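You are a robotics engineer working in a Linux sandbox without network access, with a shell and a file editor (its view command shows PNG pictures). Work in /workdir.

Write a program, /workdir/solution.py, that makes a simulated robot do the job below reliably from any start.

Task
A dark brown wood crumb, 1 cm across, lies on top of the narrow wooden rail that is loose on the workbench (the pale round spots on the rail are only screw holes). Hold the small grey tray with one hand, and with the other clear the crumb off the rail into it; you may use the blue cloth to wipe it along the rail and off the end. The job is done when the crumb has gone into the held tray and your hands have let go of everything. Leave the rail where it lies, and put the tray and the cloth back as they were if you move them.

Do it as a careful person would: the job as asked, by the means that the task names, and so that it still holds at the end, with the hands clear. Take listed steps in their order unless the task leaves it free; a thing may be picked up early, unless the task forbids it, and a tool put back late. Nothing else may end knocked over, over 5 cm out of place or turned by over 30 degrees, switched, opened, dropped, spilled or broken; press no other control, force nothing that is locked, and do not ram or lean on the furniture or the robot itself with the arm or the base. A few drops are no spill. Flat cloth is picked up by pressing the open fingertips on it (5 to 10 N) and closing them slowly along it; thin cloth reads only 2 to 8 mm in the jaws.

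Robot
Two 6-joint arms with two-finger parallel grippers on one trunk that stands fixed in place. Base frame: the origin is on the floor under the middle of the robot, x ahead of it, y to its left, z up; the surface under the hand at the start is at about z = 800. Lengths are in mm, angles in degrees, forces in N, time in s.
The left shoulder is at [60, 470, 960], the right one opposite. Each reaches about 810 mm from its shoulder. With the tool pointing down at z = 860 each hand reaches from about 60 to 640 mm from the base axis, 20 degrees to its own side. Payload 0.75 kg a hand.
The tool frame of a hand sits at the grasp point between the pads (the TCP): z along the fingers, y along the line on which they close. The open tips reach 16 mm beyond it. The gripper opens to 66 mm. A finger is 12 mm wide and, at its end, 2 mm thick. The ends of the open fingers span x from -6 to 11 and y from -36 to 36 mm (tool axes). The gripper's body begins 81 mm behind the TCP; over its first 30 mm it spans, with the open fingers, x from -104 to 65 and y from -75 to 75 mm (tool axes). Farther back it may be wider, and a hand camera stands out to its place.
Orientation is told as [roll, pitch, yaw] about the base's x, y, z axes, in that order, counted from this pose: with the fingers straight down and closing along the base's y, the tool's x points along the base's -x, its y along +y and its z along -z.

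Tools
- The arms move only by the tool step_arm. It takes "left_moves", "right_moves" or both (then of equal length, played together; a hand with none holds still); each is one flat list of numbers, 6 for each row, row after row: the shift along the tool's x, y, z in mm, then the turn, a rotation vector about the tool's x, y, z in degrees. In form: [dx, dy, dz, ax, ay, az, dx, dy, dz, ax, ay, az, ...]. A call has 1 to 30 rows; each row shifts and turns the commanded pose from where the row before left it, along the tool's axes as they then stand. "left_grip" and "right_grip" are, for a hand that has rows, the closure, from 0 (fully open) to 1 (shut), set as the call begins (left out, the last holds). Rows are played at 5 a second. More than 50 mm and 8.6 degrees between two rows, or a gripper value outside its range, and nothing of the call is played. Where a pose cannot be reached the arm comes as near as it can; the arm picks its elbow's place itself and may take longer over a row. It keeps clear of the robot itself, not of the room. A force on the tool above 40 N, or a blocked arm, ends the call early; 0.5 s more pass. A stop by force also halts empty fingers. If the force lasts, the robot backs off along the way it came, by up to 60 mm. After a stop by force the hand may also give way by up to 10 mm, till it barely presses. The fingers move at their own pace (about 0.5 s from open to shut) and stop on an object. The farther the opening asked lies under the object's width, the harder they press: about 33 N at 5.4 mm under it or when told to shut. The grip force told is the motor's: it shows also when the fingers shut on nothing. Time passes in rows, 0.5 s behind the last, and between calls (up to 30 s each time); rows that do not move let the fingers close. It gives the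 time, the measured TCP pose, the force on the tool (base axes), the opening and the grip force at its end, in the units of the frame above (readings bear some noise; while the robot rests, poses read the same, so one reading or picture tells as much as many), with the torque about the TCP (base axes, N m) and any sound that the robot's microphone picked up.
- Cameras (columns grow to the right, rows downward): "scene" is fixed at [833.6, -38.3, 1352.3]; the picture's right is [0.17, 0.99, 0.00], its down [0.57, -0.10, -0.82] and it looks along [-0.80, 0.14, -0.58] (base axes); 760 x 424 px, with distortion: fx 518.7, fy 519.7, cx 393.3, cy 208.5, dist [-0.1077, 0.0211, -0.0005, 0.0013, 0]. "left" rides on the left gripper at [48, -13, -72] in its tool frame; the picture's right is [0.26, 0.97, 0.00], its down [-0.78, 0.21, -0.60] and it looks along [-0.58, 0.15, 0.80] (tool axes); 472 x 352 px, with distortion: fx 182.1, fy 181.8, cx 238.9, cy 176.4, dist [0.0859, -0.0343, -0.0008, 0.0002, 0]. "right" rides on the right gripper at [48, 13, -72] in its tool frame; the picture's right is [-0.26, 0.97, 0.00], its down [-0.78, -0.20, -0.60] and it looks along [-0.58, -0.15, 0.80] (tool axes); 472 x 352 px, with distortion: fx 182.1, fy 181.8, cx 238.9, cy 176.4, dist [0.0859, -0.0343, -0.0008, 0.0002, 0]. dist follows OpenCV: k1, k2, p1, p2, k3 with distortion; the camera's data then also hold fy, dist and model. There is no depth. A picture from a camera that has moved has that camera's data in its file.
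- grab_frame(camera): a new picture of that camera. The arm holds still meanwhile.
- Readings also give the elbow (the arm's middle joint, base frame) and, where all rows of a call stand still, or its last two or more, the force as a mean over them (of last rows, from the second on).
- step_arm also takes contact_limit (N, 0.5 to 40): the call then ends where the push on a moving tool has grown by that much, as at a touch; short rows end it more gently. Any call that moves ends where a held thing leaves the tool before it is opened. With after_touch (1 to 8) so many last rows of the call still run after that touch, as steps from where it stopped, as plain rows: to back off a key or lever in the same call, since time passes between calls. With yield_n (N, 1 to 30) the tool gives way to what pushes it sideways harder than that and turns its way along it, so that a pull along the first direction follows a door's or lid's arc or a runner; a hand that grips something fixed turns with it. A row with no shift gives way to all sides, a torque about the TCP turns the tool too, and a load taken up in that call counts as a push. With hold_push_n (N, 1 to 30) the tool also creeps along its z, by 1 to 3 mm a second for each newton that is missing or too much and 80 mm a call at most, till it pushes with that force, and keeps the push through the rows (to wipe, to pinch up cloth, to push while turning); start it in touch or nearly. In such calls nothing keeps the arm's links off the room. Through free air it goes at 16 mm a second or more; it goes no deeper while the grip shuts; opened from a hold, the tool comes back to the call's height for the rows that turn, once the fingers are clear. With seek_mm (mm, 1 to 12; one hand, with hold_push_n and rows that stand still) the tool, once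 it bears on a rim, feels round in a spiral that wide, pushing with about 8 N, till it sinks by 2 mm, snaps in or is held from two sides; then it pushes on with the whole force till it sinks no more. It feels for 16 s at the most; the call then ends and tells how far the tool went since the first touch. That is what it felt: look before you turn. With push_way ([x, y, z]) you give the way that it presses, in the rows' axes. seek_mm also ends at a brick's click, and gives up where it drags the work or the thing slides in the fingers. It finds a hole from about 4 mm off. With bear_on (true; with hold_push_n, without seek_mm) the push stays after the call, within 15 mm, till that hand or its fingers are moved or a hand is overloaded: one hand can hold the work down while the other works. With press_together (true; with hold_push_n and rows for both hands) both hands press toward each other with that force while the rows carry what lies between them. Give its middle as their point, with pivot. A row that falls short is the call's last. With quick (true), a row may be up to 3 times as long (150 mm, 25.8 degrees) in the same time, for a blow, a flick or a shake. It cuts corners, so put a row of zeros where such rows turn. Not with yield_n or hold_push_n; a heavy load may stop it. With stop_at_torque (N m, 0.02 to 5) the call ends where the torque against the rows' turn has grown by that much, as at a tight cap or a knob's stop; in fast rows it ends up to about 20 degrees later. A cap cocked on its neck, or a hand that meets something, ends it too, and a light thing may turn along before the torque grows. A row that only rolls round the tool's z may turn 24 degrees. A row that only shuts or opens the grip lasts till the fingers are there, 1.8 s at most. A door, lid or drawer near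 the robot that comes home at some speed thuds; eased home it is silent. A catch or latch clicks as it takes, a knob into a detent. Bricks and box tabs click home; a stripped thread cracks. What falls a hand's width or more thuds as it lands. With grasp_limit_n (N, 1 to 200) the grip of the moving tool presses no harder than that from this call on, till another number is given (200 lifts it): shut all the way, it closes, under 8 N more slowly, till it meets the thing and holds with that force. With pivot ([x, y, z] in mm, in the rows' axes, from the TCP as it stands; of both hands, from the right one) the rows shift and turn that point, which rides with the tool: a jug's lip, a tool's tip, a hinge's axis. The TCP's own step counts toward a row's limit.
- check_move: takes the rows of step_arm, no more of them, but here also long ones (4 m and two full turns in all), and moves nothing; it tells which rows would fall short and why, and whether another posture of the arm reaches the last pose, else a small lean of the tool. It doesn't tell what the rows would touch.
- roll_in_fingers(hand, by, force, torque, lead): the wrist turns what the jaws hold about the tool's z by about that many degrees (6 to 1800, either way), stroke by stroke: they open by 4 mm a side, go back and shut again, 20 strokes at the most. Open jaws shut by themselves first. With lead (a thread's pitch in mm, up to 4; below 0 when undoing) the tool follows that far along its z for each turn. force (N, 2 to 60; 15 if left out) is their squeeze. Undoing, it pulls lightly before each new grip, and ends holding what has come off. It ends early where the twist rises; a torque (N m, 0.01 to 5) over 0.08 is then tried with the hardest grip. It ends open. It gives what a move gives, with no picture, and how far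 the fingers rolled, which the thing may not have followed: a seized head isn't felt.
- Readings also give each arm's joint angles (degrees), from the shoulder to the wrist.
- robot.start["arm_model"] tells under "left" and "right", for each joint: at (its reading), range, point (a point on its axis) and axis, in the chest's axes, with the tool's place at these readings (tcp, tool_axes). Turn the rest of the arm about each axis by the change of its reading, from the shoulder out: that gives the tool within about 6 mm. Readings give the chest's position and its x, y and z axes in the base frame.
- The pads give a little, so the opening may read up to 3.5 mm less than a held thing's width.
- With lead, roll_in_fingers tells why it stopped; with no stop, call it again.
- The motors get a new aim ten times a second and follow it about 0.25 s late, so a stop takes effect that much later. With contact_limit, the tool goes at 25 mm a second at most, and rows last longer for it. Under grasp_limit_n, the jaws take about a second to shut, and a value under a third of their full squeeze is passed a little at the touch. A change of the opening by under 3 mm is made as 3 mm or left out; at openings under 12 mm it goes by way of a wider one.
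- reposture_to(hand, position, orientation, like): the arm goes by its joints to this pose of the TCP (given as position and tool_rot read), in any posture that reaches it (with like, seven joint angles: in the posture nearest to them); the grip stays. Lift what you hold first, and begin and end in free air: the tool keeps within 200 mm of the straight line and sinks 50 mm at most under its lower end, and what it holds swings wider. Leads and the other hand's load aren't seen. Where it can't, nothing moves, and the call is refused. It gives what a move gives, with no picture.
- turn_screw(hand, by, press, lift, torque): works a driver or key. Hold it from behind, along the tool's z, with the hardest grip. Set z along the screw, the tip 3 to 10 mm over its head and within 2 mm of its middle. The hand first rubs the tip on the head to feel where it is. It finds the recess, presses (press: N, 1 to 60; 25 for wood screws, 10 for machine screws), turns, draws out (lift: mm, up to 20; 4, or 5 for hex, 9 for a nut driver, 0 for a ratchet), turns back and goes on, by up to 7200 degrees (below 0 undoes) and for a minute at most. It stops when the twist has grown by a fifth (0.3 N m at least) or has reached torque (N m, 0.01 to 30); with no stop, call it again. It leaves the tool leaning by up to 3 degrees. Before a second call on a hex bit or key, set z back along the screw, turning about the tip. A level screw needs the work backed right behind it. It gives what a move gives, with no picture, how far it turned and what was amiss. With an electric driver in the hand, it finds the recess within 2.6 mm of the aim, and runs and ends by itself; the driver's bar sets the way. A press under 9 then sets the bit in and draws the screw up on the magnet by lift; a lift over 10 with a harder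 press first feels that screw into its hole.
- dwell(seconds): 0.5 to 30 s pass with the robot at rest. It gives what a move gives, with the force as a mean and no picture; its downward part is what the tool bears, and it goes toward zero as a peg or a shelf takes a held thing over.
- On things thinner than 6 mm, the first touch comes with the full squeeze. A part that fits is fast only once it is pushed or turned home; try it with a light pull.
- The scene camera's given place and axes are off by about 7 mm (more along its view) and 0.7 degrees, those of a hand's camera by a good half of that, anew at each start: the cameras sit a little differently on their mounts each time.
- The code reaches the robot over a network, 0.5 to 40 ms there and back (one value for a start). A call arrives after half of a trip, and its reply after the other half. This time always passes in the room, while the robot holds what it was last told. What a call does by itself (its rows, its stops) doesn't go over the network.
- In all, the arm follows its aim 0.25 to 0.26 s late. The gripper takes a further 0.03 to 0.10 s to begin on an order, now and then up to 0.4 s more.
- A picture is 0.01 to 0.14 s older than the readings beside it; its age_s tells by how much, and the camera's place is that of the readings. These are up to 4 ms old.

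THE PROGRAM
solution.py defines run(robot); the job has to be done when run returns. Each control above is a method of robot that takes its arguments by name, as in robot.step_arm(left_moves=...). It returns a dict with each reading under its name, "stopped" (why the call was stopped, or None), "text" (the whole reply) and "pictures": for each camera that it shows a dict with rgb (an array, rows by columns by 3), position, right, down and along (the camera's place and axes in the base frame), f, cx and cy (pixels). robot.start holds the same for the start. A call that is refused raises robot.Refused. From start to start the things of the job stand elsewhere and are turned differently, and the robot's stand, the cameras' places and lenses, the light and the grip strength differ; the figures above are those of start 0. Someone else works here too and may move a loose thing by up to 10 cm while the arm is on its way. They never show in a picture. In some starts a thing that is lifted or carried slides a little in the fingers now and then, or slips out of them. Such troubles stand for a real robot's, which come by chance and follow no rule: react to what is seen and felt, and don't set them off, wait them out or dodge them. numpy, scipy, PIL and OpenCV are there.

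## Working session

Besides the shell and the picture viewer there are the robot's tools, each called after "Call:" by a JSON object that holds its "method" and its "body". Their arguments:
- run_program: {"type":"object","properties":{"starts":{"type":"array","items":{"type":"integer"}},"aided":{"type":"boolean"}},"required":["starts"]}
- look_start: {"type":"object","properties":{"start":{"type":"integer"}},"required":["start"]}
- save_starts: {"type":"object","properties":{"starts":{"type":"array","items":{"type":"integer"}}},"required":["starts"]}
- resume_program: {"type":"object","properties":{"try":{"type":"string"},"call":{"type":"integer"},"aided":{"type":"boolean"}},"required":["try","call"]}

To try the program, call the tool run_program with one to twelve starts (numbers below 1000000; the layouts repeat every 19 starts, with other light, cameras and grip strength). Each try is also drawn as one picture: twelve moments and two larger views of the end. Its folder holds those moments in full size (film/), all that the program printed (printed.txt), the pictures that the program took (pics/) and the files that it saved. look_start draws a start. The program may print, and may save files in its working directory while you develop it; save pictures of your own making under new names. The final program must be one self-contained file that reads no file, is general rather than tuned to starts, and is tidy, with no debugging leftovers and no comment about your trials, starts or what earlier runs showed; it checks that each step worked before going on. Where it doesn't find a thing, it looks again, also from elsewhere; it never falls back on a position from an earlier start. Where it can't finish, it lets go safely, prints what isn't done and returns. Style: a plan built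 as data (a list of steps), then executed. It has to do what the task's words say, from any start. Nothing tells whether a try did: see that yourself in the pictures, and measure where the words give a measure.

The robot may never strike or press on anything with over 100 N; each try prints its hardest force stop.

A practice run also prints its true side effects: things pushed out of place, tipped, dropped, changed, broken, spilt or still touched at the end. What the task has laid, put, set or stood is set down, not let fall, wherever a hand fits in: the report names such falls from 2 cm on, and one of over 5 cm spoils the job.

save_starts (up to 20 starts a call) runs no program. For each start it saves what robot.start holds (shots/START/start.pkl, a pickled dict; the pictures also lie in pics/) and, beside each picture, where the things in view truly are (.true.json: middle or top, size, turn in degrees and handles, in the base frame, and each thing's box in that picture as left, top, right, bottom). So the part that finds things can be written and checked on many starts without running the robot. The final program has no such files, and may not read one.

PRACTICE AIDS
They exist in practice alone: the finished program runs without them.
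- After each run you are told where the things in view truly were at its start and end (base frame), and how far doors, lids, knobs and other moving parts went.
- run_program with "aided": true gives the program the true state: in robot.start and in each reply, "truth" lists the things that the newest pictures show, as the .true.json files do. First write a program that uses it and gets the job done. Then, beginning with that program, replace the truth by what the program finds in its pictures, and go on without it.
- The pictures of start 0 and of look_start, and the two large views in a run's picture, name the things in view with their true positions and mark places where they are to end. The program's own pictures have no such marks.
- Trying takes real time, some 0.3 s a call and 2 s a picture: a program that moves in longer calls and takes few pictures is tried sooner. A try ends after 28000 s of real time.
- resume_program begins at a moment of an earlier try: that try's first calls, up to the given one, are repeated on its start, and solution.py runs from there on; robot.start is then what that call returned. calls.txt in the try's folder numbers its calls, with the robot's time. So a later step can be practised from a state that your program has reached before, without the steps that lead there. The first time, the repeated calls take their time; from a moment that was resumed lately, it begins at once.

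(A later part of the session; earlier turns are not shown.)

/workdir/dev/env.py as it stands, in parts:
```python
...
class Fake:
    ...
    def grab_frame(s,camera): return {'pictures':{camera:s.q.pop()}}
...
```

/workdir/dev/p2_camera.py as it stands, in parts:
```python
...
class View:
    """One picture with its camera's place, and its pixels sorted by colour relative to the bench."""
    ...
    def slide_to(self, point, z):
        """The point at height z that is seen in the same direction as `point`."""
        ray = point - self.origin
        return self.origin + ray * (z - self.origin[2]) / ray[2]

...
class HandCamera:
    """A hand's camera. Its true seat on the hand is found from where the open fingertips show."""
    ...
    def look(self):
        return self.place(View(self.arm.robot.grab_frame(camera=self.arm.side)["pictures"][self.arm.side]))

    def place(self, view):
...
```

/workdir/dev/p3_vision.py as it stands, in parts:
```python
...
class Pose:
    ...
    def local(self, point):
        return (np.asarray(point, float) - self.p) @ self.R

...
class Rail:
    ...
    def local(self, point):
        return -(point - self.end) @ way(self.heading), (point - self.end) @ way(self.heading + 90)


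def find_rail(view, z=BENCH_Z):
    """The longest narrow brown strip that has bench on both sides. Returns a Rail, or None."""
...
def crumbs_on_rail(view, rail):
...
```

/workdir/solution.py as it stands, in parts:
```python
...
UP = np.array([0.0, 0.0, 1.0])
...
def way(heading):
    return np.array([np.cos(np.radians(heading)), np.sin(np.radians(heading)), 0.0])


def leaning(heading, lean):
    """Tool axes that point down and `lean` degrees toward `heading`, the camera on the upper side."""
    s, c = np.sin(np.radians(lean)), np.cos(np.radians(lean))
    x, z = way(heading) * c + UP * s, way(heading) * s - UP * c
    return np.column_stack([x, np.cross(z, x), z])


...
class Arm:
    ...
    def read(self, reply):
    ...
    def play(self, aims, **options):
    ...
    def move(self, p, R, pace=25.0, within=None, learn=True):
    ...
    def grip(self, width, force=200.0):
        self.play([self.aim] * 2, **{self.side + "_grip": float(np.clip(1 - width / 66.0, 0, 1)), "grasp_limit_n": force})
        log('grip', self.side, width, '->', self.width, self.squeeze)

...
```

View /tmp/a.png

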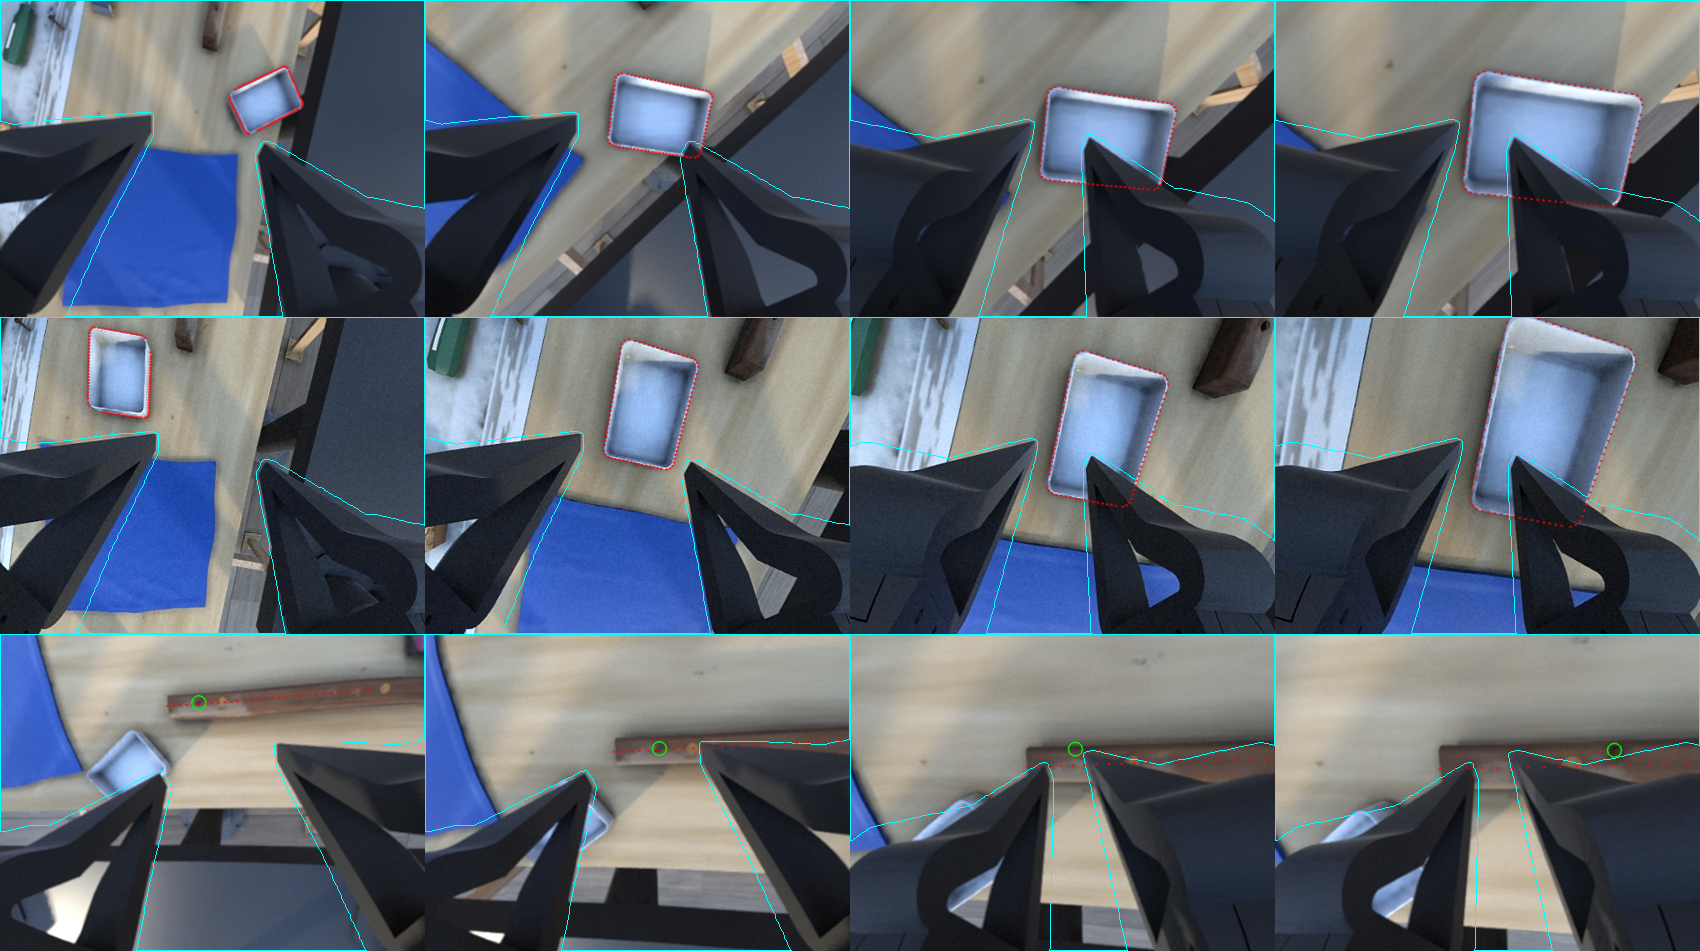

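```bash
cd /workdir
cat > dev/p0_debug.py <<'E'
import pickle
import numpy as np
np.set_printoptions(suppress=True, linewidth=220, precision=1)
def log(*a):
    with open('log.txt', 'a') as f: print(*a, file=f)
SHOTS = [0]
def keep(reply, side, width, tag=''):
    SHOTS[0] += 1
    pickle.dump(dict(pic=reply['pictures'][side], truth=reply.get('truth'), width=width, side=side, tag=tag), open('v%03d_%s.pkl' % (SHOTS[0], side), 'wb'))
    T = {t['name']: t for t in reply.get('truth') or []}
    log('LOOK', SHOTS[0], side, tag, *[(n[:5], T[n]['centre'], T[n]['yaw'], T[n]['tilt']) for n in ('screw tray', 'bung chip') if n in T])
E
python3 - <<'E'
s=open('/workdir/dev/p2_camera.py').read()
s=s.replace('''        return self.place(View(self.arm.robot.grab_frame(camera=self.arm.side)["pictures"][self.arm.side]))
''','''        reply = self.arm.robot.grab_frame(camera=self.arm.side)
        keep(reply, self.arm.side, self.arm.width)
        return self.place(View(reply["pictures"][self.arm.side]))
''')
open('/workdir/dev/p2_camera.py','w').write(s)
s=open('/workdir/dev/env.py').read()
s=s.replace("LOG=[]","LOG=[]\ndef keep(*a): pass")
open('/workdir/dev/env.py','w').write(s)
E
cat > dev/t_pinch.py <<'E'

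def run(robot):
    rng = np.random.default_rng(int(abs(robot.start['right_position'][0]) * 10))
    L, A = Arm(robot, 'left'), Arm(robot, 'right')
    cam = HandCamera(A)
    L.move([320, 300, 1060], leaning(-120, 10))
    A.move([330, -220, 1030], leaning(-80, 0))
    R = leaning(8, 18)
    PAD = np.array([1.5, 0, 0])
    for trial in range(4):
        A.grip(66)
        A.move([380, -130, 1000], R)
        v = cam.look(); rail = find_rail(v); cs = crumbs_on_rail(v, rail)
        log('far', [(round(c, 2), np.array(rail.local(p))) for c, p in cs]); c = cs[0][1]
        R = leaning(rail.heading - 82, 18)
        A.grip(26)
        for up, back in ((60, 28), (16, 0)):
            A.move(c - R @ PAD + UP * (up - 2.5) - way(8) * back, R, pace=20, within=2)
            v = cam.look(); r = find_rail(v) or rail; cs = crumbs_on_rail(v, r)
            log('near', [(round(k, 2), np.array(r.local(p))) for k, p in cs], 'moved', cs[0][1] - c); c = cs[0][1]
        z = 838 + 9
        A.move(v.slide_to(c, z + 2.5) - UP * 2.5 - R @ PAD, R, pace=4, within=1.2)
        while z > 822:
            z -= 2.5
            A.move(v.slide_to(c, z + 2.5) - UP * 2.5 - R @ PAD, R, pace=4, learn=False)
            if A.p[2] - z > 3.5: break
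        log('touch at', A.p)
        v = cam.look(); zb = A.p[2] - 38; r = find_rail(v, zb) or rail; cs = crumbs_on_rail(v, r)
        log('touch', [(round(k, 2), (p - v.tip) @ v.tool_R) for k, p in cs])
        A.grip(0, [6, 12, 3, 30][trial]); A.play([A.aim] * 3); log('w', A.width, A.squeeze, A.p)
        cam.look()
        p0 = A.p.copy()
        A.move(p0 + UP * 25, R, pace=6); log('w', A.width, A.squeeze)
        cam.look()
        if A.width < 1.5: continue
        back, across = r.local(A.p)
        goal = p0 + way(rail.heading) * (back - rng.uniform(15, 220)) + way(rail.heading + 90) * (rng.uniform(-7, 7) - across)
        A.move(goal + UP * 25, R, pace=12); log('w', A.width, A.squeeze)
        A.move(goal + UP * 3, R, pace=5, within=1.5)
        A.grip(20); cam.look()
        A.move(goal + UP * 50, R, pace=8)
E
cat dev/p[0-3]*.py dev/t_pinch.py > solution.py
```

```text
(no output)
```

Call:
{"method": "run_program", "body": {"starts": [3,4], "aided": true}}

```text
start 3: the program ran to its end; ended at 128 s after 109 calls; force stops 0; side effects: none; picture: runs/005_start3/film.png
truly, at the start (base frame, mm): screw tray middle [345.0, 69.0, 816.0], turned 6.0 degrees; bung chip middle [470.0, -30.0, 840.0], turned 90.0 degrees; aft toe rail middle [470.0, -300.0, 819.0], turned 90.0 degrees; microfibre cloth middle [499.0, 401.0, 803.0], its own corners [[686.0, 256.0, 804.0], [643.0, 577.0, 803.0], [323.0, 540.0, 804.0], [365.0, 220.0, 803.0]], 100% lying open; spare pack release button middle [523.0, -390.0, 825.0], slid to -0.0 (shut 0.0, open 4.0); flat pry bar middle [675.0, -131.0, 812.0], turned 90.0 degrees; battery pack middle [580.0, -390.0, 822.0], turned 180.0 degrees; toe rail screw middle [738.0, 293.0, 807.0], turned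 90.0 degrees; toe rail screw middle [738.0, 62.0, 807.0], turned 90.0 degrees
truly, at the end (base frame, mm): screw tray middle [345.0, 69.0, 816.0], turned 6.0 degrees; bung chip middle [525.0, 0.0, 803.0], turned 162.0 degrees; flat pry bar middle [675.0, -131.0, 812.0], turned 90.0 degrees; toe rail screw middle [738.0, 62.0, 807.0], turned 90.0 degrees; aft toe rail middle [470.0, -302.0, 819.0], turned 90.0 degrees; microfibre cloth middle [499.0, 401.0, 803.0], its own corners [[686.0, 256.0, 804.0], [643.0, 577.0, 803.0], [323.0, 540.0, 804.0], [365.0, 220.0, 803.0]], 100% lying open; long screwdriver middle [795.0, 19.0, 813.0], turned -92.0 degrees; toe rail screw middle [738.0, 293.0, 807.0], turned 90.0 degrees; spare pack release button middle [523.0, -390.0, 825.0], slid to -0.0 (shut 0.0, open 4.0); battery pack middle [580.0, -390.0, 822.0], turned 180.0 degrees
truly, parts that move: spare pack release button slides from 0 (shut) to 4 (open) mm: -0 at the start, -0 to -0 on the way, -0 at the end

start 4: the program ran to its end; ended at 130 s after 115 calls; force stops 0; side effects: none; picture: runs/005_start4/film.png
truly, at the start (base frame, mm): screw tray middle [286.0, 102.0, 816.0], turned 39.0 degrees; bung chip middle [420.0, -30.0, 840.0], turned 90.0 degrees; aft toe rail middle [420.0, -300.0, 819.0], turned 90.0 degrees; flat pry bar middle [625.0, -131.0, 812.0], turned 90.0 degrees; spare pack release button middle [473.0, -390.0, 825.0], slid to -0.0 (shut 0.0, open 4.0); microfibre cloth middle [449.0, 401.0, 803.0], its own corners [[636.0, 256.0, 804.0], [593.0, 577.0, 803.0], [272.0, 540.0, 804.0], [315.0, 220.0, 803.0]], 100% lying open; toe rail screw middle [688.0, 62.0, 807.0], turned 90.0 degrees; battery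 pack middle [530.0, -390.0, 822.0], turned -180.0 degrees
truly, at the end (base frame, mm): screw tray middle [286.0, 102.0, 816.0], turned 39.0 degrees; flat pry bar middle [625.0, -131.0, 812.0], turned 90.0 degrees; toe rail screw middle [688.0, 62.0, 807.0], turned 90.0 degrees; microfibre cloth middle [449.0, 401.0, 803.0], its own corners [[636.0, 256.0, 804.0], [593.0, 577.0, 803.0], [272.0, 540.0, 804.0], [315.0, 220.0, 803.0]], 100% lying open; aft toe rail middle [420.0, -298.0, 819.0], turned 90.0 degrees; long screwdriver middle [745.0, 19.0, 813.0], turned -92.0 degrees; battery pack middle [530.0, -390.0, 822.0], turned -180.0 degrees
truly, parts that move: spare pack release button slides from 0 (shut) to 4 (open) mm: -0 at the start, -0 to -0 on the way, -0 at the end
```

```bash
cd /workdir; ls; ls dev runs; cat runs/005_start3/log.txt
```

```text
dev
pics
runs
shots
solution.py
start0
summ.py
dev:
camoff.pkl
env.py
geo.py
kin.py
lib0.py
mont.py
mp.py
p0_debug.py
p1_motion.py
p2_camera.py
p3_vision.py
t_pinch.py

runs:
002_start0
003_start0
003_start3
003_start9
004_start3
004_start4
004_start6
004_start9
005_start3
005_start4
move left [ 320.  300. 1060.] err [-0.3 -0.5 -0.6] rot [-0.4  0.1  0. ] q [26. -9. 98. 10. 92. 86.] off [ 0.1  0.  -0.1 -0.2  0.1  0.1] F [13.1, -6.5, 4.1]
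move right [ 330. -220. 1030.] err [ 0.7 -2.  -1.3] rot [ 0.2 -0.2 -0.3] q [ 42.   1.  91.   0.  87. -57.] off [ 0.2  0.2 -0.4 -0.   0.4  0. ] F [9.8, 10.2, 4.2]
grip right 66 -> 65.9 0.1
move right [ 380. -130. 1000.] err [-0.6  2.6  2. ] rot [ 0.2 -0.2  0.2] q [  53.   12.   85.  -13.   71. -132.] off [ 0.1  0.2 -0.1 -0.   0.3 -0. ] F [-4.2, -6.7, 0.5]
LOOK 1 right  ('screw', [345.0, 69.0, 816.0], 6.0, 0) ('bung ', [470.0, -30.0, 840.0], 90.0, 0)
far [(0.34, array([53.1, -0.7])), (0.14, array([5.8, 5.8])), (0.08, array([90.,  8.])), (0.07, array([172. , -11.5]))]
grip right 26 -> 25.9 0.1
move right [431.7 -30.2 897.5] err [-1.1  0.6  0.5] rot [-0.3 -0.2  0.2] q [  55.   39.   61.  -15.   69. -127.] off [-0.1  0.2 -0.1  0.2  0.2 -0.1] F [-11.5, -18.9, -2.5]
LOOK 2 right  ('screw', [345.0, 69.0, 816.0], 6.0, 0) ('bung ', [470.0, -30.0, 840.0], 90.0, 0)
near [(0.24, array([51.8, -0.5])), (0.12, array([5., 6.])), (0.08, array([86.9,  7.8])), (0.07, array([193.9,   7.6]))] moved [ 3.2 -5.1  0. ]
move right [462.6 -31.4 853.5] err [ 1.2 -0.3 -0.6] rot [0.2 0.3 0. ] q [  52.   46.   58.  -14.   65. -129.] off [ 0.1  0.   0.1 -0.1  0.1  0.2] F [-14.1, -15.4, 0.8]
LOOK 3 right  ('screw', [345.0, 69.0, 816.0], 6.0, 0) ('bung ', [470.0, -30.0, 840.0], 90.0, 0)
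near [(0.27, array([51.8, -2.2])), (0.09, array([37. , -0.6])), (0.08, array([ 95.6, -11.5])), (0.07, array([24.5, -2.2]))] moved [ 3.4 -1.  -0. ]
move right [467.4 -33.4 846.5] err [-0.  -0.7 -0.3] rot [-0.1  0.1 -0.1] q [  52.   46.   58.  -14.   64. -129.] off [ 0.1  0.1  0.1 -0.1  0.1  0.2] F [-0.1, 2.3, 5.4]
move right [467.  -33.1 844. ] err [ 0.3 -1.  -0.2] rot [-0.2  0.2 -0.1] q [  52.   47.   58.  -14.   64. -129.] off [ 0.1  0.1  0.1 -0.1  0.1  0.2] F [0.0, -0.1, 4.7]
move right [466.7 -32.9 841.5] err [ 0.3 -0.1  0.4] rot [-0.1  0.1 -0.1] q [  52.   47.   58.  -14.   64. -129.] off [ 0.1  0.1  0.1 -0.1  0.1  0.2] F [2.3, 2.0, 5.8]
move right [466.3 -32.6 839. ] err [ 0.7 -0.5  0.9] rot [-0.2  0.1 -0.1] q [  52.   47.   58.  -15.   63. -129.] off [ 0.1  0.1  0.1 -0.1  0.1  0.2] F [0.8, 0.5, 5.4]
move right [465.9 -32.3 836.5] err [ 1.4 -0.3  3.2] rot [-0.3 -0.2 -0. ] q [  52.   47.   58.  -15.   63. -129.] off [ 0.1  0.1  0.1 -0.1  0.1  0.2] F [6.3, 8.4, 10.2]
move right [465.5 -32.  834. ] err [2.3 0.7 5.6] rot [ 0.  -0.4 -0.2] q [  52.   47.   58.  -15.   63. -128.] off [ 0.1  0.1  0.1 -0.1  0.1  0.2] F [5.3, 4.7, 10.6]
touch at [467.7 -31.3 839.6]
LOOK 4 right  ('screw', [345.0, 69.0, 816.0], 6.0, 0) ('bung ', [470.0, -30.0, 840.0], 90.0, 0)
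touch [(0.35, array([ 2.5,  1. , -2.1])), (0.11, array([ 10. , -20.9,   0.5])), (0.04, array([ 1.6, 97.3, -2.8])), (0.04, array([-6.4, 76. , -5.4]))]
grip right 0 -> 6.7 21.1
w 6.7 21.3 [465.2 -27.8 839. ]
LOOK 5 right  ('screw', [345.0, 69.0, 816.0], 6.0, 0) ('bung ', [469.0, -25.0, 840.0], 87.0, 0)
move right [465.2 -27.8 864. ] err [-1.2  0.4  2.2] rot [ 0.  -0.  -0.1] q [  52.   46.   55.  -14.   67. -129.] off [-0.   0.2  0.1 -0.1 -0.1  0.1] F [1.6, 0.4, -7.8]
w 6.7 21.4
LOOK 6 right  ('screw', [345.0, 69.0, 816.0], 6.0, 0) ('bung ', [468.0, -25.0, 868.0], 86.0, 2)
move right [ 462.4 -131.6  864. ] err [-0.2  0.4 -1.4] rot [-0.   0.2 -0.2] q [  45.   30.   85.  -14.   53. -133.] off [-0.   0.   0.2 -0.1 -0.2 -0.1] F [12.7, 14.3, -3.4]
w 6.7 20.5
move right [ 462.4 -131.6  842. ] err [ 0.6 -1.7  0. ] [-0.7  2.  -0.9] [-0.5  0.6 -0.9] rot [ 0.1  0.1 -0. ] q [  45.   31.   86.  -15.   49. -133.] off [ 0.   0.   0.  -0.5  0.2  0.1] F [-5.9, -7.5, 0.6]
grip right 20 -> 19.6 0.1
LOOK 7 right  ('screw', [345.0, 69.0, 816.0], 6.0, 0) ('bung ', [466.0, -130.0, 840.0], 88.0, 0)
move right [ 462.4 -131.6  889. ] err [ 0.5 -0.8 -0.6] rot [-0.2 -0.   0.2] q [  45.   28.   83.  -14.   56. -135.] off [ 0.1 -0.  -0.  -0.4  0.2  0.2] F [0.4, 1.1, -8.7]
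grip right 66 -> 65.9 0.1
move right [ 380. -130. 1000.] err [ 1.  -1.3 -1.6] rot [-0.5 -0.1  0.1] q [  53.   12.   85.  -14.   71. -130.] off [ 0.1 -0.1 -0.1 -0.2  0.2  0.3] F [2.2, 0.5, -7.4]
LOOK 8 right  ('screw', [345.0, 69.0, 816.0], 6.0, 0) ('bung ', [466.0, -130.0, 840.0], 88.0, 0)
far [(0.3, array([153. ,   3.3])), (0.14, array([6. , 5.9])), (0.08, array([100.4,  -9.5])), (0.07, array([89.5,  7.7]))]
grip right 26 -> 25.9 0.0
move right [ 423.5 -130.5  897.5] err [ 0.8 -0.7  3.3] [-0.2 -0.3 -1.7] rot [0.2 0.2 0. ] q [  48.   22.   90.  -14.   55. -130.] off [ 0.2  0.1 -0.2 -0.1  0.3  0.4] F [-6.3, -5.2, 0.6]
LOOK 9 right  ('screw', [345.0, 69.0, 816.0], 6.0, 0) ('bung ', [466.0, -130.0, 840.0], 88.0, 0)
near [(0.31, array([156. ,   3.7])), (0.15, array([7.1, 6.4])), (0.07, array([103.2,  -5.2])), (0.07, array([93.7,  8.3]))] moved [ 6.9 -5.4 -0. ]
move right [ 458.2 -132.   853.5] err [-0.7  0.2  0.5] rot [ 0.1  0.1 -0.1] q [  45.   30.   87.  -15.   51. -132.] off [ 0.1  0.1 -0.2 -0.2  0.2  0.3] F [-11.0, -11.1, 2.2]
LOOK 10 right  ('screw', [345.0, 69.0, 816.0], 6.0, 0) ('bung ', [466.0, -130.0, 840.0], 88.0, 0)
near [(0.29, array([159.7,   1.1])), (0.12, array([7.5, 4.8])), (0.07, array([177.7,  -1.8])), (0.07, array([106.8, -11.4]))] moved [ 4.3 -1.3 -0. ]
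move right [ 463.7 -134.2  846.5] err [0.5 1.  1.4] [ 0.6  0.1 -0.1] rot [-0.1 -0.1  0.2] q [  44.   31.   86.  -15.   50. -133.] off [ 0.1  0.1  0.1 -0.2  0.   0.3] F [12.3, 13.5, -4.1]
move right [ 463.4 -134.   844. ] err [0.6 0.2 0.1] rot [ 0.  -0.1  0.2] q [  44.   31.   86.  -15.   49. -133.] off [ 0.1  0.1  0.1 -0.2  0.   0.3] F [0.8, 0.4, 5.9]
move right [ 463.  -133.7  841.5] err [ 0.3 -0.4 -0.2] rot [-0.   0.1  0.1] q [  44.   31.   87.  -15.   49. -133.] off [ 0.1  0.1  0.1 -0.2  0.   0.3] F [-0.3, -0.1, 5.8]
move right [ 462.7 -133.5  839. ] err [0.2 0.5 0.6] rot [ 0.1  0.  -0. ] q [  44.   31.   87.  -15.   49. -133.] off [ 0.1  0.1  0.1 -0.2  0.   0.3] F [1.5, 0.7, 6.1]
move right [ 462.4 -133.2  836.5] err [0.8 0.6 3. ] rot [ 0.1 -0.2 -0. ] q [  45.   31.   87.  -15.   49. -132.] off [ 0.1  0.1  0.1 -0.2  0.   0.3] F [3.1, 1.7, 9.5]
move right [ 462.  -132.9  834. ] err [1.5 0.9 5.3] rot [ 0.2 -0.5  0.1] q [  45.   31.   87.  -15.   48. -132.] off [ 0.1  0.1  0.1 -0.2  0.   0.3] F [5.5, 2.9, 13.5]
touch at [ 463.5 -132.   839.3]
LOOK 11 right  ('screw', [345.0, 69.0, 816.0], 6.0, 0) ('bung ', [466.0, -130.0, 840.0], 88.0, 0)
touch [(0.25, array([ 2.9,  1.4, -1.9])), (0.16, array([  9.8, -22.1,   0.6])), (0.14, array([  21.6, -147. ,    5.4])), (0.08, array([ 7.6, 23. , -0.4]))]
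grip right 0 -> 6.3 25.6
w 6.3 25.1 [ 462.5 -128.5  838.8]
LOOK 12 right  ('screw', [345.0, 69.0, 816.0], 6.0, 0) ('bung ', [468.0, -125.0, 841.0], 70.0, 8)
move right [ 462.5 -128.5  863.8] err [-1.3  0.5 -0.8] rot [ 0.1  0.1 -0.1] q [  45.   30.   84.  -14.   53. -133.] off [ 0.1  0.1 -0.  -0.2  0.1  0.2] F [0.2, 0.2, -8.8]
w 6.3 25.5
LOOK 13 right  ('screw', [345.0, 69.0, 816.0], 6.0, 0) ('bung ', [467.0, -125.0, 865.0], 68.0, 9)
STOP right stopped in row 15 (right hand): the held thing left the tool; the commanded pose is now the measured one
move right [478.8   6.4 863.8] err [-0.7 -0.2  1.7] rot [-0.1 -0.  -0.3] q [  53.   59.   30.  -14.   79. -131.] off [0. 0. 0. 0. 0. 0.] F [-13.0, -17.4, -3.0]
w 0.0 0.0
move right [478.8   6.4 841.8] err [ 0.7  0.4 -2.8] [1.  2.8 5.8] [0.4 1.1 2.1] [-0.  -0.9 -2.3] [-1.2  0.  -0.8] rot [-0.   0.3  0.2] q [  53.   59.   34.  -13.   75. -130.] off [-0.1 -0.   0.2  0.   0.3 -0.1] F [5.5, 8.9, 3.8]
grip right 20 -> 20.0 0.1
LOOK 14 right  ('screw', [345.0, 69.0, 816.0], 6.0, 0) ('bung ', [525.0, 0.0, 803.0], 162.0, 91)
move right [478.8   6.4 888.8] err [-0.7 -0.4  2.6] rot [0.3 0.  0.1] q [  53.   59.   25.  -13.   84. -133.] off [-0.1  0.6 -0.4 -0.1  0.8 -0.1] F [-17.0, -22.0, -3.8]
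grip right 66 -> 65.9 0.0
move right [ 380. -130. 1000.] err [ 0.8 -2.1 -3.1] rot [-0.5 -0.   0.1] q [  53.   12.   85.  -14.   71. -130.] off [ 0.   0.5 -0.7  0.1  1.  -0.1] F [11.2, 14.0, 0.9]
LOOK 15 right  ('screw', [345.0, 69.0, 816.0], 6.0, 0) ('bung ', [525.0, 0.0, 803.0], 162.0, 91)
far [(0.13, array([6.2, 5.5])), (0.09, array([100.4,  -9.8])), (0.07, array([88.7,  7.4])), (0.07, array([171.6, -11.5]))]
grip right 26 -> 25.9 0.1
move right [427.3  15.9 897.5] err [-3.2  0.2  2.2] [ 0.8 -0.8  1.5] rot [-0.   0.1 -0.2] q [  58.   49.   42.  -14.   78. -126.] off [-0.1  0.7 -0.5 -0.   0.4 -0.2] F [-14.7, -22.2, -2.0]
LOOK 16 right  ('screw', [345.0, 69.0, 816.0], 6.0, 0) ('bung ', [525.0, 0.0, 803.0], 162.0, 91)
near [(0.09, array([84.7,  7.4])), (0.07, array([94.1, -5.6])), (0.06, array([123.4, -11.4])), (0.06, array([159.2, -11.3]))] moved [ -2.6 -82.6   0. ]
move right [452.4 -62.8 853.5] err [-0.9 -0.  -0.9] rot [ 0.3 -0.1  0. ] q [  51.   38.   71.  -15.   58. -128.] off [-0.1  0.8 -0.9 -0.   0.8 -0.2] F [14.6, 19.0, -3.6]
LOOK 17 right  ('screw', [345.0, 69.0, 816.0], 6.0, 0) ('bung ', [525.0, 0.0, 803.0], 162.0, 91)
near [(0.14, array([5.8, 5.5])), (0.09, array([90.6,  7.1])), (0.07, array([99.9, -6.4])), (0.05, array([196.1,   6.3]))] moved [ 9.7 76.7  0. ]
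move right [462.8   7.1 846.5] err [ 0.2  0.8 -0.4] rot [-0.1 -0.   0. ] q [  55.   56.   40.  -14.   73. -128.] off [-0.1  0.6 -0.5 -0.   0.6 -0.2] F [-17.3, -24.5, -1.7]
move right [462.6   9.  844. ] err [0.8 1.1 1.3] rot [ 0.2  0.  -0. ] q [  55.   56.   39.  -14.   73. -128.] off [-0.1  0.6 -0.5 -0.   0.6 -0.2] F [-15.1, -23.1, 0.2]
move right [462.4  10.9 841.5] err [1.8 1.2 1.3] rot [ 0.4 -0.2 -0. ] q [  55.   57.   39.  -14.   73. -128.] off [-0.1  0.6 -0.5 -0.   0.6 -0.2] F [-16.4, -22.9, 0.8]
move right [462.2  12.8 839. ] err [1.7 0.  1.5] rot [-0.1 -0.2 -0.1] q [  55.   57.   38.  -14.   73. -128.] off [-0.1  0.6 -0.5 -0.   0.6 -0.2] F [-15.2, -21.7, 0.0]
move right [462.   14.7 836.5] err [1.7 1.5 1.7] rot [ 0.5 -0.3 -0.1] q [  55.   58.   37.  -14.   73. -128.] off [-0.1  0.6 -0.5 -0.   0.6 -0.2] F [-6.6, -11.8, 1.4]
move right [461.8  16.6 834. ] err [ 1.8 -0.4  4.2] rot [ 0.3 -0.2 -0.2] q [  55.   58.   37.  -14.   74. -128.] off [-0.1  0.6 -0.5 -0.   0.6 -0.2] F [-14.9, -23.9, 1.0]
touch at [463.6  16.2 838.2]
LOOK 18 right  ('screw', [345.0, 69.0, 816.0], 6.0, 0) ('bung ', [525.0, 0.0, 803.0], 162.0, 91)
touch [(0.22, array([ 8.6, 21.9, -0.2])), (0.18, array([ 5.2,  9.5, -1.2])), (0.17, array([ -7.9, 112.4,  -6.4])), (0.08, array([ 4.4, 90. , -2.2]))]
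grip right 0 -> 0.4 0.1
w 0.4 0.3 [463.4  17.8 838.8]
LOOK 19 right  ('screw', [345.0, 69.0, 816.0], 6.0, 0) ('bung ', [525.0, 0.0, 803.0], 162.0, 91)
move right [463.4  17.8 863.8] err [1.3 0.8 0.2] rot [-0.2  0.1 -0. ] q [  55.   60.   28.  -14.   81. -130.] off [-0.1 -0.   0.1 -0.   0.   0. ] F [-16.4, -24.2, -1.9]
w 0.0 0.0
LOOK 20 right  ('screw', [345.0, 69.0, 816.0], 6.0, 0) ('bung ', [525.0, 0.0, 803.0], 162.0, 91)
grip right 66 -> 65.9 0.1
move right [ 380. -130. 1000.] err [-2.1 -0.9 -0.9] rot [ 0.6 -0.2 -0.3] q [  53.   11.   86.  -14.   70. -129.] off [-0.1  0.4 -0.5 -0.   0.6 -0.4] F [9.9, 13.9, 0.5]
LOOK 21 right  ('screw', [345.0, 69.0, 816.0], 6.0, 0) ('bung ', [525.0, 0.0, 803.0], 162.0, 91)
far [(0.13, array([6.6, 6.2])), (0.08, array([90.2,  7.8])), (0.08, array([203.9,   8. ])), (0.07, array([100.6,  -5.5]))]
grip right 26 -> 25.5 0.1
move right [426.6  14.9 897.5] err [ 0.  -2.   2.6] [ 0.9 -0.3  0.9] rot [-0.3 -0.2  0.2] q [  58.   49.   43.  -15.   78. -126.] off [-0.   0.8 -0.7  0.   0.5 -0.1] F [-13.8, -23.8, -3.9]
LOOK 22 right  ('screw', [345.0, 69.0, 816.0], 6.0, 0) ('bung ', [525.0, 0.0, 803.0], 162.0, 91)
near [(0.08, array([84.5,  7.5])), (0.08, array([159.5, -11.2])), (0.07, array([ 93.9, -10. ])), (0.05, array([125.7,  -0.5]))] moved [ -2.5 -83.    0. ]
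move right [451.9 -64.1 853.5] err [ 1.4  0.3 -1.6] [ 0.1 -1.  -1.9] [-0.8 -0.8 -1.3] rot [-0.4  0.1 -0.1] q [  51.   38.   71.  -15.   59. -128.] off [ 0.   0.4 -0.6  0.2  0.5 -0.2] F [4.2, 5.4, -5.7]
LOOK 23 right  ('screw', [345.0, 69.0, 816.0], 6.0, 0) ('bung ', [525.0, 0.0, 803.0], 162.0, 91)
near [(0.12, array([6. , 5.5])), (0.08, array([90.8,  7. ])), (0.08, array([99.6, -6.3])), (0.06, array([194.8,   6.1]))] moved [10.2 76.8  0. ]
move right [462.8   5.8 846.5] err [-0.3  2.9  3.3] [ 0.4 -1.  -4. ] [-0.5  1.   2.2] [ 0.1 -2.9 -4.5] [0.5 0.2 2.3] [0.6 0.5 1.5] rot [ 0.2 -0.2 -0.1] q [  54.   55.   42.  -14.   72. -128.] off [ 0.   0.5 -0.8  0.1  0.8 -0.1] F [1.5, 3.7, 4.3]
move right [462.6   7.7 844. ] err [-1.   1.9  3.4] rot [0.3 0.  0.1] q [  55.   55.   40.  -14.   73. -128.] off [ 0.   0.5 -0.8  0.1  0.8 -0.1] F [-8.8, -12.4, 2.3]
move right [462.4   9.6 841.5] err [0.3 2.2 3. ] rot [ 0.3 -0.1 -0. ] q [  55.   56.   39.  -14.   73. -128.] off [ 0.   0.5 -0.8  0.1  0.8 -0.1] F [-15.6, -22.7, 1.3]
move right [462.2  11.5 839. ] err [ 0.   0.  -0.9] rot [0.1 0.1 0. ] q [  55.   57.   39.  -14.   72. -128.] off [ 0.   0.5 -0.8  0.1  0.8 -0.1] F [-13.4, -19.1, 0.5]
move right [462.   13.4 836.5] err [1.4 0.1 2.8] rot [ 0.2  0.  -0.1] q [  55.   57.   38.  -14.   73. -128.] off [ 0.   0.5 -0.8  0.1  0.8 -0.1] F [-16.6, -25.2, -0.5]
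move right [461.8  15.3 834. ] err [1.4 2.  4.8] rot [ 0.5 -0.3 -0.1] q [  55.   58.   37.  -14.   73. -128.] off [ 0.   0.5 -0.8  0.1  0.8 -0.1] F [-7.4, -10.8, 2.3]
touch at [463.2  17.3 838.8]
LOOK 24 right  ('screw', [345.0, 69.0, 816.0], 6.0, 0) ('bung ', [525.0, 0.0, 803.0], 162.0, 91)
touch [(0.24, array([ 8.5, 21.9,  0. ])), (0.17, array([ -7.8, 112.4,  -6.5])), (0.12, array([ 5.2,  8.9, -0.9])), (0.07, array([ 5.2, 91.9, -2. ]))]
grip right 0 -> 0.0 25.6
w 0.0 26.3 [463.4  17.7 838.9]
LOOK 25 right  ('screw', [345.0, 69.0, 816.0], 6.0, 0) ('bung ', [525.0, 0.0, 803.0], 162.0, 91)
move right [463.4  17.7 863.9] err [-0.8  2.5  2.7] rot [0.2 0.  0.4] q [  55.   59.   29.  -14.   80. -130.] off [-0.   0.2 -0.2  0.   0.3  0.1] F [-16.9, -25.3, -2.6]
w 0.0 26.1
LOOK 26 right  ('screw', [345.0, 69.0, 816.0], 6.0, 0) ('bung ', [525.0, 0.0, 803.0], 162.0, 91)
```

```bash
cd /workdir; cat dev/p0_debug.py dev/p1_motion.py
```

```text
import pickle
import numpy as np
np.set_printoptions(suppress=True, linewidth=220, precision=1)
def log(*a):
    with open('log.txt', 'a') as f: print(*a, file=f)
SHOTS = [0]
def keep(reply, side, width, tag=''):
    SHOTS[0] += 1
    pickle.dump(dict(pic=reply['pictures'][side], truth=reply.get('truth'), width=width, side=side, tag=tag), open('v%03d_%s.pkl' % (SHOTS[0], side), 'wb'))
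    T = {t['name']: t for t in reply.get('truth') or []}
    log('LOOK', SHOTS[0], side, tag, *[(n[:5], T[n]['centre'], T[n]['yaw'], T[n]['tilt']) for n in ('screw tray', 'bung chip') if n in T])
import cv2
import numpy as np
from scipy import ndimage
from scipy.optimize import least_squares
from scipy.spatial.transform import Rotation

UP = np.array([0.0, 0.0, 1.0])
TIP = np.array([0.0, 0.0, 16.0])        # from the TCP to the point between the fingertips, in tool axes
BENCH_Z = 800.0
TRAY = np.array([130.0, 90.0, 32.0])
TRAY_CORNER, TRAY_FLARE = 10.0, 1.0
RAIL = np.array([641.0, 32.0, 38.0])
CRUMB_HEIGHT = 5.0


def turn(vector):
    return Rotation.from_rotvec(vector, degrees=True).as_matrix()


def turn_of(matrix):
    return Rotation.from_matrix(matrix).as_rotvec(degrees=True)


def way(heading):
    return np.array([np.cos(np.radians(heading)), np.sin(np.radians(heading)), 0.0])


def leaning(heading, lean):
    """Tool axes that point down and `lean` degrees toward `heading`, the camera on the upper side."""
    s, c = np.sin(np.radians(lean)), np.cos(np.radians(lean))
    x, z = way(heading) * c + UP * s, way(heading) * s - UP * c
    return np.column_stack([x, np.cross(z, x), z])


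class Chain:
    """Forward and inverse kinematics of one arm, for the point between the fingertips."""

    def __init__(self, model, chest):
        self.keep = [i for i, axis in enumerate(model["axis"]) if np.linalg.norm(axis) > 0.5]
        self.q0 = np.array(model["at"], float)[self.keep]
        self.range = np.array(model["range"], float)[self.keep]
        self.axes = np.array(model["axis"], float)[self.keep]
        self.axes /= np.linalg.norm(self.axes, axis=1)[:, None]
        self.points = np.array(model["point"], float)[self.keep] + chest
        self.R0 = Rotation.from_matrix(np.array(model["tool_axes"], float).T).as_matrix()
        self.p0 = np.array(model["tcp"], float) + chest + self.R0 @ TIP

    def forward(self, q):
        R, t, axes, points = np.eye(3), np.zeros(3), [], []
        for axis, point, T in zip(self.axes, self.points, turn(self.axes * (q - self.q0)[:, None])):
            axes.append(R @ axis)
            points.append(R @ point + t)
            t, R = t + R @ (point - T @ point), R @ T
        p, axes = R @ self.p0 + t, np.array(axes)
        return p, R @ self.R0, np.vstack([np.radians(np.cross(axes, p - np.array(points))).T, axes.T])

    def inverse(self, p, R, seed):
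        q = np.array(seed, float)
        for _ in range(50):
            p1, R1, J = self.forward(q)
            miss = np.r_[p - p1, turn_of(R @ R1.T)]
            if np.abs(miss).max() < 0.005:
                return q
            step = np.linalg.solve(J.T @ J + 1e-4 * np.eye(6), J.T @ miss)
            q += step * min(1.0, 15.0 / np.abs(step).max())
        return None


class Trouble(Exception):
    pass


class Arm:
    def __init__(self, robot, side):
        self.robot, self.side = robot, side
        self.chain = Chain(robot.start["arm_model"][side], np.array(robot.start["chest position"], float))
        self.read(robot.start)
        self.aim = (self.p, self.R)
        self.offset = np.zeros(6)
        self.sense = np.zeros(6)
        self.closure = 0.0

    def read(self, reply):
        self.reply = reply
        side = self.side
        self.R = Rotation.from_euler("xyz", reply[side + "_tool_rot"], degrees=True).as_matrix() @ np.diag([-1.0, 1.0, -1.0])
        self.p = np.array(reply[side + "_position"], float) + self.R @ TIP
        self.width, self.squeeze = reply[side + "_gripper_width"], reply[side + "_gripper_force"]
        joints = np.array(reply[side + "_joint angles"], float)[self.chain.keep]
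        q = self.chain.inverse(self.p, self.R, joints)
        self.q = joints if q is None else q

    def lead(self, q, sense):
        """How far each joint's command has to run ahead for it to move in this sense."""
        load = np.clip(q[1] / 30.0, -0.3, 1.6)
        middle = np.array([0.05, -0.1 - 0.5 * load, 0.0, 0.0, -0.1, 0.0])
        half = np.array([0.15, 0.95 + 0.25 * load, 0.4, 0.2, 0.25, 0.15])
        return middle + self.offset + half * sense

    def play(self, aims, **options):
        rows = []
        for p, R in aims:
            p0, R0 = self.aim
            shift, spin = (p - R @ TIP) - (p0 - R0 @ TIP), turn_of(R0.T @ R)
            n = int(max(np.linalg.norm(shift) / 48.0, np.linalg.norm(spin) / 8.3)) + 1
            rows += [np.r_[(R0 @ turn(spin * i / n)).T @ shift / n, spin / n] for i in range(n)]
            self.aim = (p, R)
        for k in range(0, len(rows), 30):
            moves = [float(v) for row in rows[k:k + 30] for v in row]
            self.read(self.robot.step_arm(**{self.side + "_moves": moves}, **options))
            if self.reply["stopped"]:
                log('STOP', self.side, self.reply["stopped"])
                self.aim, self.offset = (self.p, self.R), np.zeros(6)
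                return False
        return True

    def follow(self, path, learn=True):
        aims, before = [], self.q
        for q in path:
            step = q - before
            moving = np.abs(step) > 0.04
            self.sense = np.where(moving, np.sign(step), self.sense)
            before = np.where(moving, q, before)
            aims.append(self.chain.forward(q + self.lead(q, self.sense))[:2])
        done = self.play(aims)
        if done and learn:
            self.offset += 0.6 * np.clip(path[-1] - self.q, -1.0, 1.0)
        return done

    def line(self, p, R, pace):
        spin = turn_of(R @ self.R.T)
        n = int(max(np.linalg.norm(p - self.p) / pace, np.linalg.norm(spin) / min(6.0, pace / 2.5)) * 1.25) + 1
        path, q = [], self.q
        for s in np.arange(1, n + 1) / n:
            s = 0.5 * s + 0.5 * s * s * (3 - 2 * s)
            q = self.chain.inverse(self.p + (p - self.p) * s, turn(spin * s) @ self.R, q)
            if q is None:
                raise Trouble("the %s hand does not reach %s" % (self.side, p.round()))
            path.append(q)
        return path

    def move(self, p, R, pace=25.0, within=None, learn=True):
        p = np.array(p, float)
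        path = self.line(p, R, pace)
        done = self.follow(path, learn)
        errs = [(self.p - p).round(1)]
        for _ in range(5 if within else 0):
            if np.linalg.norm(self.p - p) < within:
                break
            done = self.follow([path[-1]])
            errs.append((self.p - p).round(1))
        log('move', self.side, p.round(1), 'err', *errs, 'rot', turn_of(self.R @ R.T).round(1), 'q', self.q.round(0), 'off', self.offset.round(1), 'F', self.reply[self.side + '_ft_force'])
        return done

    def swing(self, p, R, q_seed):
        goal = self.chain.inverse(np.array(p, float), R, q_seed)
        n = int(max(np.abs(goal - self.q).max() / 5.0, np.linalg.norm(p - self.p) / 22.0)) + 1
        return self.follow([self.q + (goal - self.q) * s for s in np.arange(1, n + 1) / n])

    def grip(self, width, force=200.0):
        self.play([self.aim] * 2, **{self.side + "_grip": float(np.clip(1 - width / 66.0, 0, 1)), "grasp_limit_n": force})
        log('grip', self.side, width, '->', self.width, self.squeeze)
```

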